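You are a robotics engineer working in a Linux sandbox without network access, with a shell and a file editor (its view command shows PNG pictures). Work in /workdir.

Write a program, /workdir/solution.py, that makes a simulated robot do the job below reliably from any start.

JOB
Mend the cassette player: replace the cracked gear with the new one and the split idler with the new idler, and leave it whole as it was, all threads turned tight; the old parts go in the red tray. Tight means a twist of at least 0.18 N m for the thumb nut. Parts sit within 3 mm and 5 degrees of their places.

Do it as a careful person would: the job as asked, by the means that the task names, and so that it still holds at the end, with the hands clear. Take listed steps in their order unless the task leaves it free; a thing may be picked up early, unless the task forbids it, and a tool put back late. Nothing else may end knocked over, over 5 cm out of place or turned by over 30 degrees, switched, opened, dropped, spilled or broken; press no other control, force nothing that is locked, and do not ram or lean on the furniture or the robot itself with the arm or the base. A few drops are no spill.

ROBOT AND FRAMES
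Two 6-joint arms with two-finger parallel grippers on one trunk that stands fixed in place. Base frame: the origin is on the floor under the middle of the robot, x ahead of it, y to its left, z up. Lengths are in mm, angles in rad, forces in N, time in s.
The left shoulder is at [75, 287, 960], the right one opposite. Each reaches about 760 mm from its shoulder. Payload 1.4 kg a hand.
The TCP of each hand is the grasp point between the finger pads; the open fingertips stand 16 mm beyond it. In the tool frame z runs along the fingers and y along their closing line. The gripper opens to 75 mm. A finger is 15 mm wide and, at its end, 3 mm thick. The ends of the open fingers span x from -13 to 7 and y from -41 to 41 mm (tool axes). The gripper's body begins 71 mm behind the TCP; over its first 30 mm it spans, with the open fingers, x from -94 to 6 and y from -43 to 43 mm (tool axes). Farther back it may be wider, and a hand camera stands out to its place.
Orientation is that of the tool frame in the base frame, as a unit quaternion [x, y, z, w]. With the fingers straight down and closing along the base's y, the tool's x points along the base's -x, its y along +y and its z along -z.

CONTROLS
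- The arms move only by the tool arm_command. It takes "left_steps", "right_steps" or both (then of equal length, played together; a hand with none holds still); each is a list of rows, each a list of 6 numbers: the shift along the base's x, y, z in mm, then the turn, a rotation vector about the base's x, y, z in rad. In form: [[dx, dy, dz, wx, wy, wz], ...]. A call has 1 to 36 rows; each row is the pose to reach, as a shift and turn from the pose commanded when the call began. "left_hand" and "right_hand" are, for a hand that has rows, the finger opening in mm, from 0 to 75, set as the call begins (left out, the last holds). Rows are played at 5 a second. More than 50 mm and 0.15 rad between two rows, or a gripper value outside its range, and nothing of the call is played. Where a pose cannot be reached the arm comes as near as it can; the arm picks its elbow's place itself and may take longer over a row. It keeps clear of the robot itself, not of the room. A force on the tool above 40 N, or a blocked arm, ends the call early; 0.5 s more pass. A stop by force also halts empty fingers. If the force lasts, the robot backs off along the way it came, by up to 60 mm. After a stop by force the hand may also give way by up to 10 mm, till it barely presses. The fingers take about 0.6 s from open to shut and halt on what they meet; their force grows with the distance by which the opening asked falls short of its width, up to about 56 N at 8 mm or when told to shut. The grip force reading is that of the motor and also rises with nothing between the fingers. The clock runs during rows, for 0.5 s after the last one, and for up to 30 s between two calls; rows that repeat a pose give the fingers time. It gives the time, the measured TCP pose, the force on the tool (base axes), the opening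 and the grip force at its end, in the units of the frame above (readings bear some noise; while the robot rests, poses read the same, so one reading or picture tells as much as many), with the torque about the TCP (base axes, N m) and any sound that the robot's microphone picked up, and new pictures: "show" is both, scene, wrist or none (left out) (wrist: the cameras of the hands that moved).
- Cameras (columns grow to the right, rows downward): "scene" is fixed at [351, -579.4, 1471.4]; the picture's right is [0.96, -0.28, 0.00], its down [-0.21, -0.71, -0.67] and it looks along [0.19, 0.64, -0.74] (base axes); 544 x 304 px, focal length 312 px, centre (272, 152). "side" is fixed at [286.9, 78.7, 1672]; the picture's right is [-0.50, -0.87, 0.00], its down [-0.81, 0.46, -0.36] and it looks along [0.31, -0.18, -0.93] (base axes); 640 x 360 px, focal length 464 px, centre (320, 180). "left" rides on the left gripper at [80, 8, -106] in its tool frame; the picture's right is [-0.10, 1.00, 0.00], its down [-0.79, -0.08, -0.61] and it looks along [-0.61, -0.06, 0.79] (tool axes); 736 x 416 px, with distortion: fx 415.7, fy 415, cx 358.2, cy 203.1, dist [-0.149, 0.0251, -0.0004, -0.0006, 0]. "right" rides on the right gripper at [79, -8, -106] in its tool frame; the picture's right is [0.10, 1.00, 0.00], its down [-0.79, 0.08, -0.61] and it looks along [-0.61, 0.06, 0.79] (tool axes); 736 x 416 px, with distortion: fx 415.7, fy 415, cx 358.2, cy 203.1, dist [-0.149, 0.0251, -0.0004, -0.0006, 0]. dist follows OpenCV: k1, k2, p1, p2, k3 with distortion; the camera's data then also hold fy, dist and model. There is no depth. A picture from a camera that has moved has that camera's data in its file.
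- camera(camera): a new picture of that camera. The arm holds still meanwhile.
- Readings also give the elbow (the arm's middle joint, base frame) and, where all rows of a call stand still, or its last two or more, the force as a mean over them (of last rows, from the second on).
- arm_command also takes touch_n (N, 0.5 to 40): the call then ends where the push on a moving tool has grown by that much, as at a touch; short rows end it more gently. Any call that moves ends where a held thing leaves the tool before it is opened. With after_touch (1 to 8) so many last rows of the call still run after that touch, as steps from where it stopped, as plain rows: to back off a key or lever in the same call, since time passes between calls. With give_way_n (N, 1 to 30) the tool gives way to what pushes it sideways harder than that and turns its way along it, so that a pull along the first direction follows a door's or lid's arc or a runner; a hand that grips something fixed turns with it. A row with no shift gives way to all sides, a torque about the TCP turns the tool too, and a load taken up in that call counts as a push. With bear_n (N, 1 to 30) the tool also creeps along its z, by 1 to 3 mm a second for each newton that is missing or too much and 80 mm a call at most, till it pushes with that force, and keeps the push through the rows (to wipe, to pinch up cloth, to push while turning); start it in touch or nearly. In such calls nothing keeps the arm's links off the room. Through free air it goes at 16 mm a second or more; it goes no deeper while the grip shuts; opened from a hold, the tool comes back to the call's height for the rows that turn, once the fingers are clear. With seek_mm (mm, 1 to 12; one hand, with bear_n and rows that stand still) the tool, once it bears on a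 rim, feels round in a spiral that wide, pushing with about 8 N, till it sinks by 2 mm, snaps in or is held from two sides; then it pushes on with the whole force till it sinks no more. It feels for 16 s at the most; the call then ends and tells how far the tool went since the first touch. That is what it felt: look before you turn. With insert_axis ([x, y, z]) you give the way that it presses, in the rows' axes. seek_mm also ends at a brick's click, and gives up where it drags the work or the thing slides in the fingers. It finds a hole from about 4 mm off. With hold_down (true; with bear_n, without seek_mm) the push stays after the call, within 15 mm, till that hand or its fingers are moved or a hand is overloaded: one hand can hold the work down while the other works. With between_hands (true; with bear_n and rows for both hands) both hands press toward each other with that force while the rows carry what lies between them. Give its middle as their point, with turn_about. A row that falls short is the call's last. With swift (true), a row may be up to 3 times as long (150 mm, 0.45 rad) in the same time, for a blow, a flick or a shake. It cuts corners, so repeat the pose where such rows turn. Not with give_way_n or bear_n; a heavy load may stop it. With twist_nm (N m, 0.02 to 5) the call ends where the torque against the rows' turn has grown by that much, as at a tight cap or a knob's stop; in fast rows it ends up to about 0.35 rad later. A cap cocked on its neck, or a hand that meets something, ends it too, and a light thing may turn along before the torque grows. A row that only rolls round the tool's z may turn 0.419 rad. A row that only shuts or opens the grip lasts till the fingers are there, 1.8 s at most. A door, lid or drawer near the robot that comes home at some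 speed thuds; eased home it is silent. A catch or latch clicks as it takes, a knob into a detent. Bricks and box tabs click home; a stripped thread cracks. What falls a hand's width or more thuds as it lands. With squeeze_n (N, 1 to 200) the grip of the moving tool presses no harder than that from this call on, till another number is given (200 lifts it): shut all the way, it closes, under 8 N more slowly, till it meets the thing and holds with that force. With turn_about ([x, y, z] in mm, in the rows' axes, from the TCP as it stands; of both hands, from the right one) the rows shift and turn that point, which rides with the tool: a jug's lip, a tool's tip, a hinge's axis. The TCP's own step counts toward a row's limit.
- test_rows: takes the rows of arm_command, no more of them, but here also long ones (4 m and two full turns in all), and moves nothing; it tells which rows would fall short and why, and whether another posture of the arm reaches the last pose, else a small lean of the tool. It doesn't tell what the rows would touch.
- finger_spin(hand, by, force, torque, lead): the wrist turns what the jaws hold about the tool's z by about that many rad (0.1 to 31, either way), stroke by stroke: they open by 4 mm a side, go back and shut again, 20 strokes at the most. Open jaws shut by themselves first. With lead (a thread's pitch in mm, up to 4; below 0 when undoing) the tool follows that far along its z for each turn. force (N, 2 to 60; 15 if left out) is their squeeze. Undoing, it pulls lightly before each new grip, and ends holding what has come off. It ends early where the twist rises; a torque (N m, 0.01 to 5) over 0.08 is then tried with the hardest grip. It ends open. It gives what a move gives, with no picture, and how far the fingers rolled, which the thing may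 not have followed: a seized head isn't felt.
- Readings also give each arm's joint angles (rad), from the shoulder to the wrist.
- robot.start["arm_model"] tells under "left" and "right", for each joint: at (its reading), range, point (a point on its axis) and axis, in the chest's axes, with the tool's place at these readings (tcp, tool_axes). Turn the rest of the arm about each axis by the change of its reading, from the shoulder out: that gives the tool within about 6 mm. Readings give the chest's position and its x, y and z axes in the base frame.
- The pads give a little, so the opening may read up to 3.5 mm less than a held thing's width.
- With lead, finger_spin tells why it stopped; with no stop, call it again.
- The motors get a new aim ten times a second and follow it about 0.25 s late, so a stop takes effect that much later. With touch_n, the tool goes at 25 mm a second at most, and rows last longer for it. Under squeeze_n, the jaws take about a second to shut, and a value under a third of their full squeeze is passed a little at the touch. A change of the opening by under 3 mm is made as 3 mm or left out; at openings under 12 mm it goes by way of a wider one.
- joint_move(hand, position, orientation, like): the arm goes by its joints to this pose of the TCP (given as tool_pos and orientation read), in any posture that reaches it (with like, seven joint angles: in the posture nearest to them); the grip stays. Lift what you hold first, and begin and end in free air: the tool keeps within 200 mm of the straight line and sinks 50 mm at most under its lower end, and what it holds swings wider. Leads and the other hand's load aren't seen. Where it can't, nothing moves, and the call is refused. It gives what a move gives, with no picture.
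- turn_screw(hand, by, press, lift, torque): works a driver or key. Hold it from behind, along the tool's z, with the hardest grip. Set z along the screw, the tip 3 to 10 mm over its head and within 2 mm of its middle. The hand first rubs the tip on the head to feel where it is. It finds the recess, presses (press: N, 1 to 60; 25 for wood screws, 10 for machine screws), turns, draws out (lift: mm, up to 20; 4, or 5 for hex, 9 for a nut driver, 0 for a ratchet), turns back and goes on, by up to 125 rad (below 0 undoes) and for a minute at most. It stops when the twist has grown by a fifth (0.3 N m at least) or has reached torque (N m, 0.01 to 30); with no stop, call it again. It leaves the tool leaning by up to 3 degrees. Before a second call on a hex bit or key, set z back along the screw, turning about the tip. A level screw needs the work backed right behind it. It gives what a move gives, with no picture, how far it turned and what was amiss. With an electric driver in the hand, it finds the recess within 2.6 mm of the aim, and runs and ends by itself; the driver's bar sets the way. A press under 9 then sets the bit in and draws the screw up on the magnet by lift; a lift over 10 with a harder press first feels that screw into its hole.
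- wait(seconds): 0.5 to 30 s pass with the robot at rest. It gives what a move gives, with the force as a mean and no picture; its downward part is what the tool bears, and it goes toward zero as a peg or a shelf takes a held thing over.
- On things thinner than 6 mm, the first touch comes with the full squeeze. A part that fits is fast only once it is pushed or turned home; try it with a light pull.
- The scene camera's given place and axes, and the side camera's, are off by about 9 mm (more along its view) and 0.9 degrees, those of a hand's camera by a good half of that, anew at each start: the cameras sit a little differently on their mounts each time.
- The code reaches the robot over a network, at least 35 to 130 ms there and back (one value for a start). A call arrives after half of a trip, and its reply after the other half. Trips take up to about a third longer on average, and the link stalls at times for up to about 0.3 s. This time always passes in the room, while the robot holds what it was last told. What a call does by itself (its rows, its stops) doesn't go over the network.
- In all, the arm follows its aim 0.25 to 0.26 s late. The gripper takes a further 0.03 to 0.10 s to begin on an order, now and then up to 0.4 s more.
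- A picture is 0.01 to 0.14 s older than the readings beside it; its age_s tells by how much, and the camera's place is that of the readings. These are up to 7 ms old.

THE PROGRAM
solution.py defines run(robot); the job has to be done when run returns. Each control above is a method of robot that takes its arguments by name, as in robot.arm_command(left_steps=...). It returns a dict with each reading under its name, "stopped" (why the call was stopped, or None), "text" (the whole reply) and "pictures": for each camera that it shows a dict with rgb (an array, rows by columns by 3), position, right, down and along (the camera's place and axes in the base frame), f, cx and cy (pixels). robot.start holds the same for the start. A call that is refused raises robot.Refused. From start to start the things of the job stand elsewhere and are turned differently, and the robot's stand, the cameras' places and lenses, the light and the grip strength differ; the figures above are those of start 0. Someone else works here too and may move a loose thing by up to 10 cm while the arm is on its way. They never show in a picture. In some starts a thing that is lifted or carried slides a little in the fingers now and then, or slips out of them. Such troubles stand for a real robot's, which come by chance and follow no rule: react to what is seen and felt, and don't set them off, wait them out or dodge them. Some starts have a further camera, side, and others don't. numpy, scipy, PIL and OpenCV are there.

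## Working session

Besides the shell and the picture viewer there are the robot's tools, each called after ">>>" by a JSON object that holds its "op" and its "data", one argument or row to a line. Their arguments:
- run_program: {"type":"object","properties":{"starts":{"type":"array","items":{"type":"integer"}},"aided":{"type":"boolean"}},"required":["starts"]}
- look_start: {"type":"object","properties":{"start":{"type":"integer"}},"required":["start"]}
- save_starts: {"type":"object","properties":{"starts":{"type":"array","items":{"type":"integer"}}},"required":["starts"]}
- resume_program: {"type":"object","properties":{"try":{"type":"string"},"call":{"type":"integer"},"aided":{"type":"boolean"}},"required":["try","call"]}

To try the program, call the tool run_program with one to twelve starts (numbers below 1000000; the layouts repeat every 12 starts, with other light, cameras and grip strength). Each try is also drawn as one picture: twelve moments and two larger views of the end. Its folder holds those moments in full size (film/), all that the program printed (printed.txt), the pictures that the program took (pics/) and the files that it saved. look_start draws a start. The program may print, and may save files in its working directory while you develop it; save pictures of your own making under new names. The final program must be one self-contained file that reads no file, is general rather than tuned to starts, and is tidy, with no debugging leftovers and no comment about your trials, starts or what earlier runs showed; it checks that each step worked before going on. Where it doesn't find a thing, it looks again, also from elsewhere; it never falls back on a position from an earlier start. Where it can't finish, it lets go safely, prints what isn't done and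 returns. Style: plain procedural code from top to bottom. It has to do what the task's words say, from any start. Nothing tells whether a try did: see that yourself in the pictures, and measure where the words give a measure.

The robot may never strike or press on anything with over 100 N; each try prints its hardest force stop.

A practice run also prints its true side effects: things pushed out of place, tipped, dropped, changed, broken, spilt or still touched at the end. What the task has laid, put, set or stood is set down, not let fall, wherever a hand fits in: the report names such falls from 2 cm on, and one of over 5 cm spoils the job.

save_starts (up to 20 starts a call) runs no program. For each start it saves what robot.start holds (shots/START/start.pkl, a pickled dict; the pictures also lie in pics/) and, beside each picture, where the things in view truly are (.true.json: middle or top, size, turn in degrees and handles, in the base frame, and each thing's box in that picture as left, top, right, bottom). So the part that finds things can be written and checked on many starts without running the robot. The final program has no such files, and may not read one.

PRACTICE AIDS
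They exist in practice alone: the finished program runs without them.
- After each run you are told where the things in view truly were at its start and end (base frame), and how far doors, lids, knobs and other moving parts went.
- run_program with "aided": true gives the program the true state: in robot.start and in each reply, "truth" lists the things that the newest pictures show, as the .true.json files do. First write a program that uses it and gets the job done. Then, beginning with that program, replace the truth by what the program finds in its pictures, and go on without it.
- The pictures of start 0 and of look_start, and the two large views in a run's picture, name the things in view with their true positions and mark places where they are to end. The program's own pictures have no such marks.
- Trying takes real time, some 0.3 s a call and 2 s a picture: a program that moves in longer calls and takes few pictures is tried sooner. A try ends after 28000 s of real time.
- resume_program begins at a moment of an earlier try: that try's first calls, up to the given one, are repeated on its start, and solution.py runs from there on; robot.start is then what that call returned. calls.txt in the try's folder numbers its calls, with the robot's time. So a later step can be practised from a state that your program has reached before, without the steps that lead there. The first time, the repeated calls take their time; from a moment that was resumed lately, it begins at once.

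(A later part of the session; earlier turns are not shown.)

```bash
cd /workdir && ls && ls src && wc -l src/*.py && cat build.sh && cut -c1-220 runs/021_start10/log.txt | tail -90
```

```text
b.sh
ba0.pkl
ba0.py
build.sh
explore_head.py
fing.py
fing2.py
kin.py
kk.py
km.py
lay.py
mont.py
pics
pm.pkl
pm.py
resume.txt
runs
shots
solution.py
spot.pkl
src
src_old1
start0
t_find.py
t_map.py
t_spot.py
t_spot2.py
tmp1.py
tmp2.py
tmp3.py
tmp4.py
tmp5.py
tmp6.py
v
vis.py
zoom.py
a_vis.py
b_arm.py
c_task.py
d_map.py
dev.py
e_find.py
f_job.py
x1.py
  202 src/a_vis.py
  258 src/b_arm.py
  322 src/c_task.py
   90 src/d_map.py
   71 src/dev.py
   24 src/e_find.py
  209 src/f_job.py
   69 src/x1.py
 1245 total
#!/bin/bash
cd /workdir/src && cat "$@" > ../solution.py && python3 -c "import ast;ast.parse(open('../solution.py').read())"
1184 #145    do up 7 up 2.7 seen 2.4 sink -0.2 0.1 t1183.7 tip [65.3  1.4 70.6] z-axis [-0.  -0.2] yaw 23 q [0.12, 0.69, 1.51, 0.93, 1.5, 1.42] w 24.3 F [3.9, 0.2, 0.0] M [0.02, -0.11, 0.1] lead [-0.1  0.7  1.6  0.3 -0.1
1192 #146    look 0.73 [-0.  -0.3 -0.1 -0.   0.1  0.1]
1192 #147    see thumb nut ['0.84', '0.70', '0.84', '0.70'] [-0.2  0.2 -0.3 -0.  -0.   0. ]
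1204 #147    do up 8 up 2.2 seen 1.9 sink -0.4 0.07 t1203.6 tip [65.3  1.3 68.5] z-axis [-0.1  0.5] yaw 23 q [0.12, 0.68, 1.53, 0.91, 1.5, 1.42] w 24.8 F [3.8, 0.7, 1.2] M [-0.03, -0.08, 0.07] lead [ 0.1  1.3 -1.2  0.4  
1212 #148    look 0.72 [ 0.2 -0.3 -0.1  0.  -0.2 -0.2]
1212 #149    see thumb nut ['0.85', '0.70', '0.85', '0.70'] [-0.1  0.2 -0.3 -0.  -0.   0. ]
1220 #149    do up 9 up 1.7 seen 1.4 sink 0.1 0.06 t1220.4 tip [65.3  1.8 71.1] z-axis [ 0.2 -0.4] yaw 24 q [0.12, 0.69, 1.5, 0.94, 1.51, 1.41] w 24.3 F [2.2, 0.1, -0.2] M [0.01, -0.11, 0.06] lead [-0.2 -0.8 -0.4  0.3 -0
1229 #150    look 0.72 [-0.3  0.3  0.   0.   0.1  0.1]
1229 #151    see thumb nut ['0.83', '0.69', '0.83', '0.70'] [-0.1  0.2 -0.3 -0.  -0.   0. ]
1238 #151    do up 10 up 1.2 seen 0.9 sink 0.3 0.09 t1237.9 tip [65.5  1.8 70. ] z-axis [-0.1  0. ] yaw 23 q [0.12, 0.69, 1.52, 0.93, 1.5, 1.42] w 24.8 F [9.5, 1.2, -0.1] M [0.03, 0.13, 0.09] lead [ 0.5 -0.6 -0.9  0.  -0
1246 #152    look 0.72 [0.1 0.3 0.4 0.1 0.  0. ]
1246 #153    see thumb nut ['0.85', '0.69', '0.85', '0.69'] [-0.2  0.2 -0.2 -0.  -0.   0. ]
1256 #153    do up 11 up 0.7 seen 0.5 sink 0.3 0.12 t1255.8 tip [64.4  1.2 70.4] z-axis [ 0.6 -0.2] yaw 23 q [0.12, 0.69, 1.51, 0.94, 1.51, 1.42] w 24.5 F [9.1, 0.1, 0.5] M [0.05, 0.14, 0.12] lead [ 0.6 -0.8  0.   0.6  0
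1264 #154    look 0.73 [ 0.   0.1 -0.2  0.   0.   0.1]
1264 #155    see thumb nut ['0.84', '0.69', '0.84', '0.69'] [-0.2  0.2 -0.2 -0.  -0.   0. ]
1275 #155    do up 12 up 0.3 seen 0.1 sink -0.2 0.2 t1274.8 tip [63.6  0.7 65.6] z-axis [0.3 0.8] yaw 24 q [0.13, 0.68, 1.54, 0.9, 1.51, 1.42] w 24.6 F [0.6, -1.4, 0.0] M [-0.07, -0.02, 0.2] lead [-0.3 -0.5 -0.2  0.7  0.
1283 #156    look 0.72 [-0.  -0.6  0.  -0.2 -0.  -0.1]
1283 #157    see thumb nut ['0.85', '0.69', '0.85', '0.69'] [-0.1  0.2 -0.1 -0.  -0.   0. ]
1291 #157    do up 13 up 0.0 seen -0.1 sink 0.9 0.18 t1291.4 tip [63.1  0.8 68. ] z-axis [0.2 0.4] yaw 24 q [0.13, 0.68, 1.53, 0.92, 1.51, 1.42] w 24.8 F [10.8, 1.2, 0.2] M [-0.01, 0.13, 0.18] lead [ 0.2 -1.8  0.5  0.2  
1300 #158    look 0.71 [-0.   0.5  0.1  0.  -0.   0.1]
1300 #159    see thumb nut ['0.85', '0.69', '0.85', '0.69'] [-0.1  0.2 -0.2 -0.  -0.   0. ]
1308 #159 RESET stopped in row 15 (right hand): the held thing left the tool; the commanded pose is now the measured one || stopped in row 15 (right hand): the held thing left the tool; the commanded pose is now the meas
1308 #159    do up 14 up 0.0 seen -0.2 sink 1.2 -0.01 t1307.8 tip [59.2 24.6 70.3] z-axis [-0.9  5.3] yaw 99 q [0.21, 0.83, 1.25, 0.97, 1.52, 0.2] w 0.0 F [-0.5, 0.5, -0.2] M [0.01, -0.12, -0.01] lead [0. 0. 0. 0. 0. 0.]
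1316 #160    look 0.63 [-0.1 -2.8 -0.6  0.5  0.6 -0.3]
1316 #161    see thumb nut ['0.84', '0.68', '0.84', '0.68'] [-0.4  0.2  0.3 -0.  -0.   0. ]
1323 #161 RESET stops so far: 1 | stopped in row 2 (right hand): the arm was blocked (hand on something outside); the commanded pose is now the measured one || stopped in row 2 (right hand): the arm was blocked (hand on 
1326 #161 bad grip thumb nut t1326.1 tip [ 71.2 -30.7  71.9] z-axis [ 2.3 -5.6] yaw -166 q [0.33, 0.68, 1.53, 1.04, 1.5, -1.33] w 0.9 F [-2.6, -0.2, -1.0] M [0.01, 0.0, -0.01] lead [-23.1  -5.3   5.5  -1.3   5.2  -0.9]
1326 #161 LOST ('thumb nut',) t1326.1 tip [ 71.2 -30.7  71.9] z-axis [ 2.3 -5.6] yaw -166 q [0.33, 0.68, 1.53, 1.04, 1.5, -1.33] w 0.9 F [-2.6, -0.2, -1.0] M [0.01, 0.0, -0.01] lead [-23.1  -5.3   5.5  -1.3   5.2  -0.9]
1334 #162    look 0.72 [ 1.2  1.6  1.  -0.2 -0.1  0.2]
1334 #163    see thumb nut ['0.85', '0.68', '0.85', '0.68'] [-0.1  0.7 -4.3 -0.2 -0.1  0. ]
1334 #163 take thumb nut right pitch 0.0 cost 0.9 d 409 yaw -0.2
1337 #164    look 0.72 [-0.5  1.   0.3  0.1 -0.2 -0.1]
1337 #165    see thumb nut ['0.83', '0.69'] [-0.4  0.3 -0.  -0.  -0.   0. ]
1339 #166    look 0.70 [ 0.5  0.9 -0.1  0.1 -0.2  0. ]
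1339 #167    see thumb nut ['0.81', '0.68'] [-0.3  0.3 -0.  -0.   0.   0. ]
1345 #168    look 0.67 [-0.8  0.2 -0.   0.   0.1 -0. ]
1345 #169    see thumb nut ['0.81', '0.68', '0.81', '0.68'] [-0.2  0.4 -0.  -0.   0.   0. ]
1345 #169    held [-0.5 -0.  19.5] t1345.4 tip [64.7 -0.7 64.5] z-axis [-0.1 -0.2] yaw 100 q [0.21, 0.84, 1.26, 1.04, 1.5, 0.18] w 24.3 F [-1.6, -0.7, 0.5] M [0.04, -0.01, 0.0] lead [-24.2  -3.9   7.1   5.1   1.   -1. ]
1351 #169 RESET stops so far: 1 | stopped in row 4 (right hand): the held thing left the tool; the commanded pose is now the measured one || stopped in row 4 (right hand): the held thing left the tool; the commanded pose
1351 #169 LOST ('thumb nut',) t1351.0 tip [ 71.4  -7.4 122.6] z-axis [ 0. -0.] yaw 127 q [0.24, 0.74, 1.21, 1.2, 1.5, -0.26] w 0.0 F [0.0, 0.0, -0.1] M [0.02, -0.03, 0.05] lead [0. 0. 0. 0. 0. 0.]
1356 #170    look 0.73 [ 1.2 -2.2 -0.1 -0.2  0.2  0.2]
1356 #171    see thumb nut ['0.83', '0.69', '0.83', '0.69'] [-0.   0.5 -4.3 -0.2 -0.   0. ]
1356 #171 take thumb nut right pitch 0.0 cost 0.9 d 410 yaw -0.2
1359 #172    look 0.76 [-0.5  0.4 -0.   0.  -0.1 -0.1]
1359 #173    see thumb nut ['0.81', '0.69'] [-0.4  0.3 -0.  -0.  -0.   0. ]
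1361 #174    look 0.73 [ 0.6  0.9  0.   0.1 -0.2  0.1]
1361 #175    see thumb nut ['0.81', '0.69'] [-0.3  0.3 -0.  -0.   0.   0. ]
1366 #176    look 0.68 [-0.6  0.6  0.2  0.   0.1  0. ]
1366 #177    see thumb nut ['0.79', '0.69', '0.79', '0.69'] [-0.2  0.4 -0.  -0.   0.   0. ]
1366 #177    held [ 0.3  0.1 22. ] t1365.8 tip [64.7 -0.  66.9] z-axis [ 0.1 -0.1] yaw 100 q [0.21, 0.84, 1.25, 1.05, 1.5, 0.18] w 24.1 F [2.7, 0.0, 1.2] M [-0.03, 0.08, 0.05] lead [ 0.6 -0.7 -1.9 -0.   0.   0.1]
1371 #177 RESET stops so far: 1 | stopped in row 1 (right hand): the held thing left the tool; the commanded pose is now the measured one || stopped in row 1 (right hand): the held thing left the tool; the commanded pose
1371 #177 LOST ('thumb nut',) t1370.7 tip [ 70.1   1.7 131.1] z-axis [0.2 1.7] yaw 100 q [0.2, 0.75, 1.14, 1.22, 1.51, 0.16] w 1.6 F [8.6, 2.8, 1.1] M [-0.05, 0.01, 0.03] lead [0. 0. 0. 0. 0. 0.]
1375 #178    look 0.74 [ 0.7 -2.1  0.1 -0.1  0.1  0.6]
1375 #179    see thumb nut ['0.85', '0.70', '0.85', '0.70'] [-0.   0.6 -4.4 -0.2 -0.   0. ]
1375 #179 take thumb nut right pitch 0.0 cost 0.9 d 410 yaw -0.2
1378 #180    look 0.75 [ 0.5 -1.8  0.2 -0.  -0.2 -0.3]
1378 #181    see thumb nut ['0.82', '0.70'] [-0.3  0.3 -0.   0.  -0.   0. ]
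1380 #182    look 0.74 [ 0.7 -0.3 -0.5  0.  -0.1 -0. ]
1380 #183    see thumb nut ['0.81', '0.69'] [-0.3  0.2 -0.  -0.  -0.   0. ]
1386 #184    look 0.69 [-1.   0.1  0.  -0.   0.1 -0. ]
1386 #185    see thumb nut ['0.79', '0.68', '0.79', '0.68'] [-0.2  0.3 -0.  -0.   0.   0. ]
1386 #185    held [ 0.9 -0.  21.9] t1386.0 tip [64.5  0.7 66.9] z-axis [-0.1 -0. ] yaw 99 q [0.2, 0.85, 1.25, 1.05, 1.5, 0.18] w 24.1 F [0.2, -0.7, 0.6] M [0.01, 0.05, 0.0] lead [-0.9 -2.4 -2.5 -0.3 -0.2  0. ]
1391 #185 RESET stops so far: 1 | stopped in row 1 (right hand): the held thing left the tool; the commanded pose is now the measured one || stopped in row 1 (right hand): the held thing left the tool; the commanded pose
1391 #185 LOST ('thumb nut',) t1391.2 tip [ 72.6  -1.9 133.3] z-axis [0.6 1. ] yaw 99 q [0.19, 0.75, 1.14, 1.24, 1.52, 0.17] w 0.0 F [-0.2, 0.1, 0.1] M [0.01, -0.02, 0.01] lead [0. 0. 0. 0. 0. 0.]
1396 #186    look 0.74 [ 0.8 -0.5  0.1  0.   0.2  1. ]
1396 #187    see thumb nut ['0.85', '0.70', '0.85', '0.70'] [ 0.   0.5 -4.4 -0.1 -0.   0. ]
1396 #187 take thumb nut right pitch 0.0 cost 0.9 d 412 yaw -0.2
1399 #188    look 0.75 [ 0.5 -1.8  0.1 -0.  -0.1 -0.4]
1399 #189    see thumb nut ['0.82', '0.67'] [-0.3  0.2 -0.  -0.  -0.   0. ]
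1401 #190    look 0.73 [ 0.7  0.2 -0.1  0.1 -0.2 -0.1]
1401 #191    see thumb nut ['0.81', '0.69'] [-0.3  0.3 -0.  -0.   0.   0. ]
1407 #192    look 0.68 [-0.7  1.  -0.2 -0.   0.   0.2]
1407 #193    see thumb nut ['0.81', '0.67', '0.81', '0.67'] [-0.2  0.4 -0.  -0.   0.   0. ]
1407 #193    held [ 0.7 -0.  21.1] t1407.3 tip [64.5  0.5 66.1] z-axis [-0.3 -0. ] yaw 98 q [0.19, 0.85, 1.24, 1.05, 1.5, 0.17] w 24.2 F [-0.1, 0.2, 0.4] M [0.08, 0.01, -0.01] lead [-0.3 -1.2 -2.1 -0.3  0.1  0. ]
1413 #193 RESET stops so far: 1 | stopped in row 4 (right hand): the held thing left the tool; the commanded pose is now the measured one || stopped in row 4 (right hand): the held thing left the tool; the commanded pose
1413 #193 LOST ('thumb nut',) t1412.8 tip [ 73.   -4.2 122.8] z-axis [-0.3  0.4] yaw 123 q [0.22, 0.75, 1.18, 1.2, 1.5, -0.23] w 0.0 F [2.7, 1.1, 0.7] M [0.0, 0.01, -0.05] lead [0. 0. 0. 0. 0. 0.]
1417 #194    look 0.75 [ 0.7 -0.5  0.2 -0.1  0.3  0.7]
1417 #195    see thumb nut ['0.85', '0.70', '0.85', '0.70'] [ 0.   0.4 -4.4 -0.1 -0.1  0. ]
1417 #195 take thumb nut right pitch 0.0 cost 0.9 d 413 yaw -0.2
1421 #196    look 0.75 [ 0.4 -1.5  0.4  0.1 -0.2 -0.3]
1421 #197    see thumb nut ['0.83', '0.69'] [-0.3  0.3 -0.   0.  -0.   0. ]
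1423 #198    look 0.73 [ 0.5  0.2 -0.4 -0.  -0.  -0.1]
1423 #199    see thumb nut ['0.83', '0.68'] [-0.3  0.3 -0.   0.   0.   0. ]
1429 #200    look 0.69 [-0.8  0.3 -0.2 -0.1  0.   0.1]
1429 #201    see thumb nut ['0.83', '0.68', '0.83', '0.68'] [-0.2  0.3 -0.  -0.   0.   0. ]
1429 #201    held [-0.4  0.  22.4] t1429.2 tip [64.7 -0.6 67.4] z-axis [-0.  -0.4] yaw 97 q [0.19, 0.86, 1.22, 1.07, 1.5, 0.17] w 24.1 F [-2.8, -1.0, 1.1] M [0.04, -0.04, 0.03] lead [ 0.8 -0.1 -0.1 -0.3 -0.3  0.3]
1434 #201 RESET stops so far: 1 | stopped in row 1 (right hand): the held thing left the tool; the commanded pose is now the measured one || stopped in row 1 (right hand): the held thing left the tool; the commanded pose
1434 #201 LOST ('thumb nut',) t1434.2 tip [ 69.3   0.2 130.2] z-axis [-0.   1.1] yaw 97 q [0.18, 0.78, 1.12, 1.23, 1.51, 0.17] w 0.0 F [0.8, 0.3, 0.1] M [-0.02, -0.01, 0.01] lead [0. 0. 0. 0. 0. 0.]
1439 #202    look 0.74 [ 0.9 -0.   0.6  0.1  0.2  0.8]
1439 #203    see thumb nut ['0.83', '0.69', '0.83', '0.69'] [ 0.   0.4 -4.4 -0.1 -0.   0. ]
```

```bash
cd /workdir && cat src/a_vis.py src/b_arm.py
```

```text
import cv2
import numpy as np
from scipy.ndimage import gaussian_filter1d
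from scipy.spatial.transform import Rotation as Rot

def frame(p=(0, 0, 0), turn=(0, 0, 0)):
    T = np.eye(4)
    T[:3, :3] = cv2.Rodrigues(np.array(turn, float))[0]
    T[:3, 3] = p
    return T
def twist(T):
    return np.r_[T[:3, 3], Rot.from_matrix(T[:3, :3]).as_rotvec()]
inv = np.linalg.inv
def put(T, P):
    return np.asarray(P, float) @ T[:3, :3].T + T[:3, 3]
def read_tool(r, h):
    return frame(r[h + '_tool_pos'], Rot.from_quat(r[h + '_orientation']).as_rotvec())
def read_cam(p):
    return frame(p['position'], Rot.from_matrix(np.array([p['right'], p['down'], p['along']]).T).as_rotvec())
def project(pic, P):
    z = np.maximum(P[..., 2], 1.0)
    x, y = P[..., 0] / z, P[..., 1] / z
    k1, k2, p1, p2, k3 = pic.get('dist', np.zeros(5))
    r2 = x * x + y * y
    g = 1 + r2 * (k1 + r2 * (k2 + r2 * k3))
    u = x * g + 2 * p1 * x * y + p2 * (r2 + 2 * x * x)
    v = y * g + 2 * p2 * x * y + p1 * (r2 + 2 * y * y)
    return np.stack([pic['f'] * u + pic['cx'], pic.get('fy', pic['f']) * v + pic['cy']], -1)
def profiles(img, uv, nrm, reach, span=1.5):
    t = np.arange(-reach, reach + .01, .5)
    tan = nrm[:, ::-1] * [1, -1]
    acc = 0
    ss = np.linspace(-span, span, 5)
    for s in ss:
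        m = (uv + s * tan)[:, None] + t[None, :, None] * nrm[:, None]
        acc = acc + cv2.remap(img, m.astype(np.float32), None, cv2.INTER_LINEAR, borderMode=cv2.BORDER_REPLICATE)
    return t, acc / len(ss)

ANY = (0, 0, 0)
LIGHT, DARK = (.58, .58, .58), (-.58, -.58, -.58)
BRASS, BLUE, GREEN = (.9, .3, -1.2), (-1., -.2, 1.2), (-1., 1.2, -.6)

def drum(x, y, r, z0, z1, tint=None, rim=None, n=None):
    a = np.linspace(0, 2 * np.pi, n or int(10 + 2.5 * r), endpoint=False)
    out = np.c_[np.cos(a), np.sin(a)]
    return dict(xy=[x, y] + r * out, out=out, z0=z0, z1=z1, tint=tint, rim=rim)

def slab(x0, x1, y0, y1, z0, z1, tint=None, rim=None, n=None):
    c = np.array([[x0, y0], [x1, y0], [x1, y1], [x0, y1], [x0, y0]], float)
    xy, out = [], []
    for k, (a, b) in enumerate(zip(c, c[1:])):
        L = np.linalg.norm(b - a)
        m = n[k % 2] if n else int(2 + L / 3)
        xy.append(np.linspace(a + (b - a) / L, b - (b - a) / L, m))
        out.append(np.tile((b - a)[::-1] * [1, -1] / L, (m, 1)))
    return dict(xy=np.vstack(xy), out=np.vstack(out), z0=z0, z1=z1, tint=tint, rim=rim)

def at_height(xy, z):
    return np.c_[xy, np.broadcast_to(z, len(xy))]

def paint(img, uv, value, margin=7):
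    hull = cv2.convexHull(np.clip(uv, -3000, 3000).astype(np.int32))
    cv2.fillConvexPoly(img, hull, value)
    cv2.polylines(img, [hull], True, value, margin)

def outline(pic, T, s):
    return project(pic, put(T, np.vstack([at_height(s['xy'], s['z0']), at_height(s['xy'], s['z1'])])))

def edges(pic, T, solids, hidden, keep=None):
    eye = inv(T)[:3, 3]
    top = np.where(hidden, 1e4, -1e4).astype(np.float32)
    layer = np.full(hidden.shape, -1e4, np.float32)
    for s in sorted(solids, key=lambda s: s['z1']):
        paint(layer, outline(pic, T, s), float(s['z1']))
    top = np.maximum(top, layer)
    rows = []
    for k, s in enumerate(solids):
        near = ((eye[:2] - s['xy']) * s['out']).sum(1) > 0
        n = len(near)
        for tint, z, use, low in ((s['tint'], np.where(near, s['z0'], s['z1']), np.ones(n, bool), near), (s['rim'], s['z1'], near, np.zeros(n, bool))):
            if tint is not None:
                rows.append(np.c_[at_height(s['xy'], z), -s['out'][:, 1], s['out'][:, 0], np.zeros(n), np.tile(tint, (n, 1)), np.full(n, s['z1']), np.full(n, k), np.arange(n), low][use])
    E = np.vstack(rows)
    uv = project(pic, put(T, E[:, :3]))
    h, w = top.shape
    E, uv = (a[(uv > 4).all(1) & (uv < [w - 5, h - 5]).all(1)] for a in (E, uv))
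    return E[top[uv[:, 1].astype(int), uv[:, 0].astype(int)] <= E[:, 9] + .01]

def fit(pic, T0, make_edges, spread, reach=20, span=1.5):
    img = pic['rgb'].astype(np.float32)
    x = np.zeros(6)
    prior = np.diag(1 / np.square(spread))
    while True:
        T = T0 @ frame(x[:3], x[3:])
        E = make_edges(T)
        if len(E) < 8:
            return T, 0.0, prior, None
        uv = project(pic, put(T, E[:, :3]))
        tan = project(pic, put(T, E[:, :3] + .1 * E[:, 3:6])) - uv
        nrm = tan[:, ::-1] * [-1, 1] / np.linalg.norm(tan, axis=1, keepdims=True)
        J = np.stack([((project(pic, put(T0 @ frame((x + d)[:3], (x + d)[3:]), E[:, :3])) - uv) * nrm).sum(1) / 1e-4 for d in np.eye(6) * 1e-4], 1)
        t, prof = profiles(img, uv, nrm, reach + 3, span)
        slope = gaussian_filter1d(prof, 2.0, axis=1, order=1) * 2
        level = gaussian_filter1d(prof.mean(2), 4.0, axis=1) + 25
        step = np.where(E[:, None, 6:9].any(2), -(slope * E[:, None, 6:9]).sum(2), np.linalg.norm(slope, axis=2)) / level
        peak = (step[:, 1:-1] > step[:, :-2]) & (step[:, 1:-1] >= step[:, 2:]) & (step[:, 1:-1] > .012)
        sub = (step[:, :-2] - step[:, 2:]) / np.minimum(2 * (step[:, :-2] - 2 * step[:, 1:-1] + step[:, 2:]), -1e-9)
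        where = t[1:-1] + .5 * np.clip(sub, -1, 1)
        mass = peak * np.minimum(step[:, 1:-1] / .06, 1) ** 2
        d = np.zeros(6)
        for sigma in np.geomspace(reach / 2, max(reach / 6, .6), 8):
            like = mass * np.exp(-.5 * ((where - (J @ d)[:, None]) / sigma) ** 2)
            total = like.sum(1)
            aim = (like * where).sum(1) / (total + 1e-9)
            w = total / (total + .15)
            H = J.T @ (J * w[:, None]) / sigma ** 2 / 4
            d = np.linalg.solve(H + prior, J.T @ (w * aim) / sigma ** 2 / 4 - prior @ x)
        x = x + d
        if reach <= 3:
            return T0 @ frame(x[:3], x[3:]), float(np.mean(w)), H, (E, uv + nrm * aim[:, None], nrm, w)
        reach = max(3, reach / 2)

def show(pic, dbg, scale=2, gamma=.7):
    im = (255 * (pic['rgb'][:, :, ::-1] / 255.) ** gamma).astype(np.uint8)
    im = cv2.resize(im, None, fx=scale, fy=scale, interpolation=cv2.INTER_CUBIC)
    for d in dbg:
        if d is None: continue
        for uv, w in zip(d[1], d[3]):
            cv2.circle(im, tuple(((uv + .5) * scale).astype(int)), 1, (0, 255, 0) if w > .4 else (0, 0, 255), -1)
    return im

FINGER = np.array([[-31.5, .6, -18.4], [-5.2, -.05, 14.6], [5.6, .35, 16], [6.75, 2.6, 15.2], [6.8, 7.4, -12], [6.9, 12.6, -24.9]])
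def finger_edges(opening):
    rows = []
    for side in (1, -1):
        V = (FINGER + [0, opening / 2, 0]) * [1, side, 1]
        for a, b, n in zip(V, V[1:], (14, 5, 3, 12, 8)):
            rows.append(np.c_[a + np.linspace(.12, .88, n)[:, None] * (b - a), np.tile((a - b) * side / np.linalg.norm(b - a), (n, 1)), np.tile(DARK, (n, 1))])
    return np.vstack(rows)
def finger_mask(pic, mount, opening):
    mask = np.zeros(pic['rgb'].shape[:2], np.uint8)
    for side in (1, -1):
        for V in (FINGER[:5], np.array([FINGER[0], FINGER[4], [7, 0, -12], [7, 28, -58], [7, 30, -72], [-70, 0, -72], [7, 0, -72]])):
            paint(mask, project(pic, put(inv(mount), (V + [0, opening / 2, 0]) * [1, side, 1])), 1)
    paint(mask, project(pic, put(inv(mount), [[7, y, z] for y in np.linspace(-70, 70, 9) for z in (-59, -90)])), 1)
    return mask > 0

def top_view(pic, cam, centre, half, grain, hidden=None, yaw=0.0):
    gx, gy = np.meshgrid(*(np.arange(-h, h + .01, grain) for h in half))
    P = put(frame(centre, [0, 0, yaw]), np.stack([gx, gy, 0 * gx], -1))
    C = put(inv(cam), P)
    uv = project(pic, C).astype(np.float32)
    clear = np.ones(pic['rgb'].shape[:2], np.uint8) if hidden is None else (~hidden).astype(np.uint8)
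    seen = (cv2.remap(clear, uv, None, cv2.INTER_NEAREST) > 0) & (C[..., 2] > 20)
    blur = max(.3, .4 * grain * pic['f'] / np.linalg.norm(cam[:3, 3] - centre))
    rgb = cv2.remap(cv2.GaussianBlur(pic['rgb'].astype(np.float32), (0, 0), blur), uv, None, cv2.INTER_LINEAR, borderMode=cv2.BORDER_REPLICATE)
    return rgb, seen, P

def hues(rgb):
    r, g, b = np.moveaxis(np.asarray(rgb, np.float32), -1, 0)
    total = r + g + b + 30
    return np.stack([(r - g) / total, (b - (r + g) / 2) / total, .15 * np.log(total)], -1)

def player_sketch(grain):
    x, y = np.meshgrid(np.arange(-174, 105, grain), np.arange(-99, 85, grain))
    img = np.tile(np.float32([50, 100, 80]), x.shape + (1,))
    for x0, x1, y0, y1, colour in ((-160, 90, -70, 70, (55, 55, 60)), (-154, 84, -63, 63, (130, 127, 108)), (-151, -71, 12, 60, (45, 105, 55)), (-72, -49, -88, -70, (170, 60, 60)), (-47, 70, -88, -70, (180, 180, 180))):
        img[(x > x0) & (x < x1) & (y > y0) & (y < y1)] = colour
    for cx, cy, r, colour in ((-119, -26, 31, (60, 60, 65)), (-24, -22, 21, (170, 140, 70)), (0, 0, 25, (100, 110, 135))):
        img[np.hypot(x - cx, y - cy) < r] = colour
    return cv2.GaussianBlur(np.clip(hues(img), -CLIP, CLIP), (0, 0), 1.0), np.array([x[0, 0], y[0, 0]])

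CLIP = np.float32([.08, .1, 9])
def spot_player(pic, cam, centre, hidden=None):
    grain = 4.0
    rgb, seen, P = top_view(pic, cam, centre, (440, 440), grain, hidden)
    view = np.clip(hues(rgb), -CLIP, CLIP)
    view[~seen] = view[seen].mean(0) if seen.any() else 0
    sketch, corner = player_sketch(grain)
    mid = (view.shape[0] - 1) / 2
    found = []
    for deg in range(0, 360, 4):
        A = cv2.getRotationMatrix2D((mid, mid), deg, 1)
        score = cv2.matchTemplate(cv2.warpAffine(view, A, view.shape[:2], borderMode=cv2.BORDER_REPLICATE), sketch, cv2.TM_CCOEFF_NORMED)
        for _ in range(3):
            _, top, _, at = cv2.minMaxLoc(score)
            found.append((top, frame(centre, [0, 0, np.radians(deg)]) @ frame([*((np.array(at) - mid) * grain - corner), -32])))
            cv2.circle(score, at, 12, -1, -1)
    poses = []
    for _, T in sorted(found, key=lambda f: -f[0]):
        if all(np.linalg.norm(twist(inv(U) @ T) * [1, 1, 1, 150, 150, 150]) > 45 for U in poses):
            poses.append(T)
        if len(poses) == 8:
            break
    return poses

PLATE = 32.0
STEEL = (-.4, .2, 1.2)
DECK = [slab(-153.9, 83.7, -63.5, 63.4, 31.9, 31.9, LIGHT), drum(-118.8, -26, 30.9, 31.9, 36.1, DARK), slab(-150.8, -70.9, 12.1, 60, 31.9, 32.8, GREEN), drum(-39, 46.8, 13.6, 32, 46)]
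DECK += [drum(x, y, 2.3, 31.9, 33.2, STEEL) for x, y in ((76.2, -57), (-75.2, -56.9), (76, 57.8))]
DECK += [drum(x, 0, 5.8, 31.9, 53, BRASS) for x in (-65, 65)]
WORKS = [drum(x, 0, 12.6, 65, 75, BRASS) for x in (-65, 65)] + [drum(x, 0, 3.05, 75.02, 75.02, DARK) for x in (-65, 65)] + [drum(-24.1, -22, 20.8, 33, 42, BRASS), drum(0, 0, 25, 44, 51.4, BLUE), slab(-78, 78, -11, 11, 53, 61), drum(0, 0, 3.1, 61.02, 61.02, DARK), drum(20.5, 20.2, 17.5, 33, 42)]

from types import SimpleNamespace
from scipy.optimize import least_squares

JOINTS = [0, 1, 3, 4, 5, 6]
TABLE = 740.0
CLEAR = TABLE + 118

class Trouble(Exception):
    pass

class Missing(Exception):
    pass

def new_arm(job, side):
    m = job.reply['arm_model'][side]
    axes, points, zero, span = (np.array(m[k], float)[JOINTS] for k in ('axis', 'point', 'at', 'range'))
    tool = frame(m['tcp'], Rot.from_matrix(np.array(m['tool_axes']).T).as_rotvec())
    span[2, 0] = .3
    return SimpleNamespace(job=job, side=side, axes=axes / np.linalg.norm(axes, axis=1, keepdims=True), points=points, zero=zero, span=span, tool=tool,
                           chest=frame(job.reply['chest position']), fix=np.zeros(18), mount=None, player=None, goal=read_tool(job.reply, side), opening=75.0, part=None, held=None, out=True)

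def forward(arm, q):
    T, ways, places = arm.chest, [], []
    for axis, point, angle in zip(arm.axes, arm.points, q - arm.zero):
        ways.append(T[:3, :3] @ axis)
        places.append(put(T, point))
        link = frame(turn=axis * angle)
        link[:3, 3] = point - link[:3, :3] @ point
        T = T @ link
    T = T @ arm.tool
    return T, np.c_[np.cross(ways, T[:3, 3] - places), ways].T

def gap(A, B):
    return np.r_[B[:3, 3] - A[:3, 3], Rot.from_matrix(B[:3, :3] @ A[:3, :3].T).as_rotvec()]

def joints(arm):
    return np.array(arm.job.reply[arm.side + '_joint angles'])[JOINTS]

def solve(arm, T):
    goal = inv(frame(arm.fix[6:9], arm.fix[9:12])) @ T @ inv(frame(arm.fix[12:15], arm.fix[15:]))
    bearing = np.arctan2(*(goal[1::-1, 3] - arm.points[0, 1::-1]))
    q = np.array([bearing * arm.axes[0, 2], .7, 1.3, 1.1, 1.57, 0])
    scale = np.repeat([1, 200], 3)
    for _ in range(40):
        here, J = forward(arm, q + arm.fix[:6])
        miss, J = gap(here, goal) * scale, J * scale[:, None]
        if np.linalg.norm(miss) < .1:
            break
        step = J.T @ np.linalg.solve(J @ J.T + 9 * np.eye(6), miss)
        q = np.clip(q + step * min(1, .6 / np.abs(step).max()), *arm.span.T)
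    return q, np.linalg.norm(miss)

def corrected(arm, q, fix):
    return frame(fix[6:9], fix[9:12]) @ forward(arm, q + fix[:6])[0] @ frame(fix[12:15], fix[15:])

def tool_pose(arm):
    q = joints(arm)
    return corrected(arm, q, arm.fix) @ inv(forward(arm, q)[0]) @ read_tool(arm.job.reply, arm.side)

def play(arm, rows, opening=None, **options):
    if opening is not None:
        arm.opening = options[arm.side + '_hand'] = float(opening)
    reply = arm.job.reply = arm.job.robot.arm_command(**{arm.side + '_steps': np.round(rows, 5).tolist()}, **options)
    if reply['stopped'] or 'out of reach' in reply['text']:
        log('RESET', said(arm.job))  # dev
        arm.goal = read_tool(reply, arm.side)
    else:
        arm.goal = frame(arm.goal[:3, 3] + rows[-1][:3], rows[-1][3:]) @ frame(-arm.goal[:3, 3]) @ arm.goal
    if arm.part and width(arm) < arm.part.size - 6:
        raise Missing(arm.part.name)
    return reply

def lead(arm):
    return gap(read_tool(arm.job.reply, arm.side), arm.goal)

def sweep(arm, poses, **options):
    path = [forward(arm, solve(arm, T)[0])[0] for T in poses]
    return play(arm, np.array([gap(path[0], T) for T in path[1:]]), **options)

def as_read(arm, T):
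    now = read_tool(arm.job.reply, arm.side)
    q = joints(arm)
    J = forward(arm, q)[1]
    fixed = forward(arm, q + arm.fix[:6])[1]
    tilt = frame(turn=arm.fix[9:12])[:3, :3].T
    miss = gap(tool_pose(arm), T)
    miss = np.r_[tilt @ miss[:3], tilt @ miss[3:]]
    scale = np.repeat([1, 200], 3)
    A = fixed * scale[:, None]
    dq = A.T @ np.linalg.solve(A @ A.T + 25 * np.eye(6), miss * scale)
    return miss + (J - fixed) @ dq

def glide(arm, T, pace=20.0, gain=1.0, **options):
    move = as_read(arm, T) * gain
    n = int(np.clip(np.ceil(max(np.linalg.norm(move[:3]) / pace, np.linalg.norm(move[3:]) / .1)), 1, 36))
    return play(arm, np.arange(1, n + 1)[:, None] / n * move, **options)

def travel(arm, T, opening=None):
    q0, (q1, miss) = joints(arm), solve(arm, T)
    if miss > 25:
        log('MISS', miss, T[:3, 3])  # dev
    legs = int(np.ceil(np.abs(q1 - q0).max() / 1.8 + 1e-6))
    for leg in range(legs):
        a = joints(arm)
        b = q0 + (q1 - q0) * (leg + 1) / legs
        first = forward(arm, a)[0]
        for n in range(1, 37):
            rows = np.array([gap(first, forward(arm, a + (b - a) * k / n)[0]) for k in range(n + 1)])
            step = np.diff(rows, axis=0)
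            if np.linalg.norm(step[:, :3], axis=1).max() < 35 and np.linalg.norm(step[:, 3:], axis=1).max() < .14:
                break
        play(arm, rows[1:], opening)

def settle(arm, T, within=1.5, tries=6, points=((0, 0, 16),)):
    for _ in range(tries):
        miss = put(T, points) - put(tool_pose(arm), points)
        if np.linalg.norm(miss[:, :2], axis=1).max() < within and abs(miss[:, 2].mean()) < max(2, 1.5 * within) and np.linalg.norm(gap(tool_pose(arm), T)[3:]) < .025:
            return True
        glide(arm, T, gain=.7)
    return False

def down(place, yaw, pitch=0.0):
    return frame(place, [0, 0, yaw]) @ frame(turn=[0, -pitch, 0]) @ np.diag([-1., 1, -1, 1])

def raised(T, by):
    return frame([0, 0, by]) @ T

def fingers(arm, opening, **options):
    play(arm, np.zeros((1, 6)), opening, **options)
    return width(arm)

def width(arm):
    return arm.job.reply[arm.side + '_grip_width']

def snap(arm):
    pic = play(arm, np.zeros((2, 6)), show='wrist')['pictures'][arm.side]
    arm.job.keep(arm, pic)
    return pic

def find_mount(arm, pic):
    given = inv(read_tool(arm.job.reply, arm.side)) @ read_cam(pic)
    E = finger_edges(width(arm))
    T, quality, _, _ = fit(pic, inv(given), lambda T: E, [5, 5, 7, .006, .006, .006], reach=40)
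    arm.mount = inv(T)
    return quality

def eye(arm):
    return tool_pose(arm) @ arm.mount

def sight_player(arm, pic, guess, solids, reach=16, spread=(8, 8, 8, .04, .04, .04), hidden=None):
    mask = finger_mask(pic, arm.mount, width(arm))
    if hidden is not None:
        mask |= hidden
    T, quality, H, dbg = fit(pic, inv(eye(arm)) @ guess, lambda T: edges(pic, T, solids, mask), spread, reach)
    arm.job.draw(pic, [dbg], 'player %.2f' % quality)
    return eye(arm) @ T, quality, H

def level(T):
    return frame([T[0, 3], T[1, 3], TABLE], [0, 0, np.arctan2(T[1, 0], T[0, 0])])

def foot(arm):
    return put(frame(arm.fix[6:9], arm.fix[9:12]), [*arm.points[0, :2], TABLE + 100])[:2]

def bearing(arm, place):
    return np.arctan2(*(np.asarray(place)[:2] - foot(arm))[::-1])

def distance(arm, place):
    return np.linalg.norm(np.asarray(place)[..., :2] - foot(arm), axis=-1)

def lookout(arm, target, turn, pitch, away):
    way = bearing(arm, target)
    options = []
    for lean in np.arange(0, .65, .08):
        T = frame(turn=lean * np.array([np.sin(way), -np.cos(way), 0])) @ down((0, 0, 0), way + turn, pitch)
        cam = T @ arm.mount
        ray = cam[:3, :3] @ [0, -.18, 1]
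        far = max(away, (target[2] - cam[2, 3] - CLEAR) / ray[2])
        options.append(frame(target - cam[:3, 3] - far * ray) @ T)
    return min(options, key=lambda T: max(reach_cost(arm, T), .5))

def reach_cost(arm, T):
    q, miss = solve(arm, T)
    return miss + 30 * max(0, .75 - q[2]) + 30 * max(0, abs(q[5]) - 1.85) + 30 * max(0, abs(q[3]) - 1.4)

def calibrate(arm, sightings, player):
    prior = np.r_[np.full(6, .05), 25, 25, 25, .03, .03, .03, 1.5, 1.5, 1.5, .01, .01, .01]
    def misses(fix):
        return np.concatenate([root @ twist(inv(corrected(arm, q, fix) @ seen) @ player) for q, seen, root in sightings] + [fix / prior])
    result = least_squares(misses, arm.fix, x_scale=prior, max_nfev=12)
    arm.fix = result.x
    return np.linalg.norm(result.fun[:-18].reshape(-1, 6), axis=1)

def note(arm, T, H):
    q = joints(arm)
    noise = np.diag(np.square([1, 1, .7, .003, .003, .003]))
    root = np.linalg.cholesky(inv(inv(H + np.diag([.01] * 3 + [100] * 3)) + noise)).T
    return q, inv(corrected(arm, q, arm.fix)) @ T, root

def home(arm):
    if arm.out:
        travel(arm, down([290, 1.15 * arm.points[0, 1], 960], 0), 0)
    arm.out = False

def use(arm):
    for other in arm.job.arms:
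        if other is not arm:
            home(other)
    arm.out = True

def find_player(arm, solids):
    job = arm.job
    middle = np.array([480, 0, TABLE + PLATE])
    places = [middle + [0, y, 0] for y in (-40, 80, -140)]
    if job.player is not None:
        places.insert(0, put(job.player, [-35, 0, PLATE]))
    for turn in (0, .6, -.6):
        for place in places:
            travel(arm, lookout(arm, place, turn, .1, 330), 0)
            pic = snap(arm)
            for guess in spot_player(pic, eye(arm), place, finger_mask(pic, arm.mount, width(arm))):
                T, quality, H = sight_player(arm, pic, guess, solids, 24, (15, 15, 15, .07, .07, .07))
                if quality > .55:
                    return T, H
            log('no spot', arm.side)  # dev
    raise Trouble('the cassette player was not found')

def survey(arm):
    job = arm.job
    use(arm)
    T, H = find_player(arm, DECK + WORKS)
    if job.player is None:
        job.player = level(T)
    sightings = [note(arm, T, H)]
    calibrate(arm, sightings, job.player)
    mid = put(job.player, [-25, 0, 45])
    views = []
    for turn, pitch, away in ((0, .4, 230), (.9, 0, 300), (1.5, 0, 220), (0, 0, 220), (-.9, 0, 300), (-1.5, 0, 220)):
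        travel(arm, lookout(arm, mid, turn, pitch, away))
        pic = snap(arm)
        T, quality, H = sight_player(arm, pic, job.player, DECK + WORKS, 24, (15, 15, 15, .07, .07, .07))
        e = twist(inv(job.player) @ T)
        if quality > .45:
            sightings.append(note(arm, T, H))
        res = calibrate(arm, sightings, job.player)
        views.append((pic, job.reply))
        log('survey %.2f/%.0f' % (quality, np.linalg.norm(e[:3])))  # dev
    log(res)  # dev
    arm.player = job.player
    side = np.sign(arm.points[0, 1])
    for y, turn in ((200, 0), (330, 0), (330, .8 * side), (330, -.8 * side)):
        travel(arm, lookout(arm, np.array([470, y * side, TABLE]), turn, -.1, 380))
        views.append((snap(arm), job.reply))
    last = job.reply
    for pic, job.reply in views:
        job.views.append((pic, eye(arm), finger_mask(pic, arm.mount, width(arm))))
    job.reply = last
    log('fix', np.degrees(arm.fix[:6]), arm.fix[6:9], np.degrees(arm.fix[9:12]), arm.fix[12:15], np.degrees(arm.fix[15:]))
```

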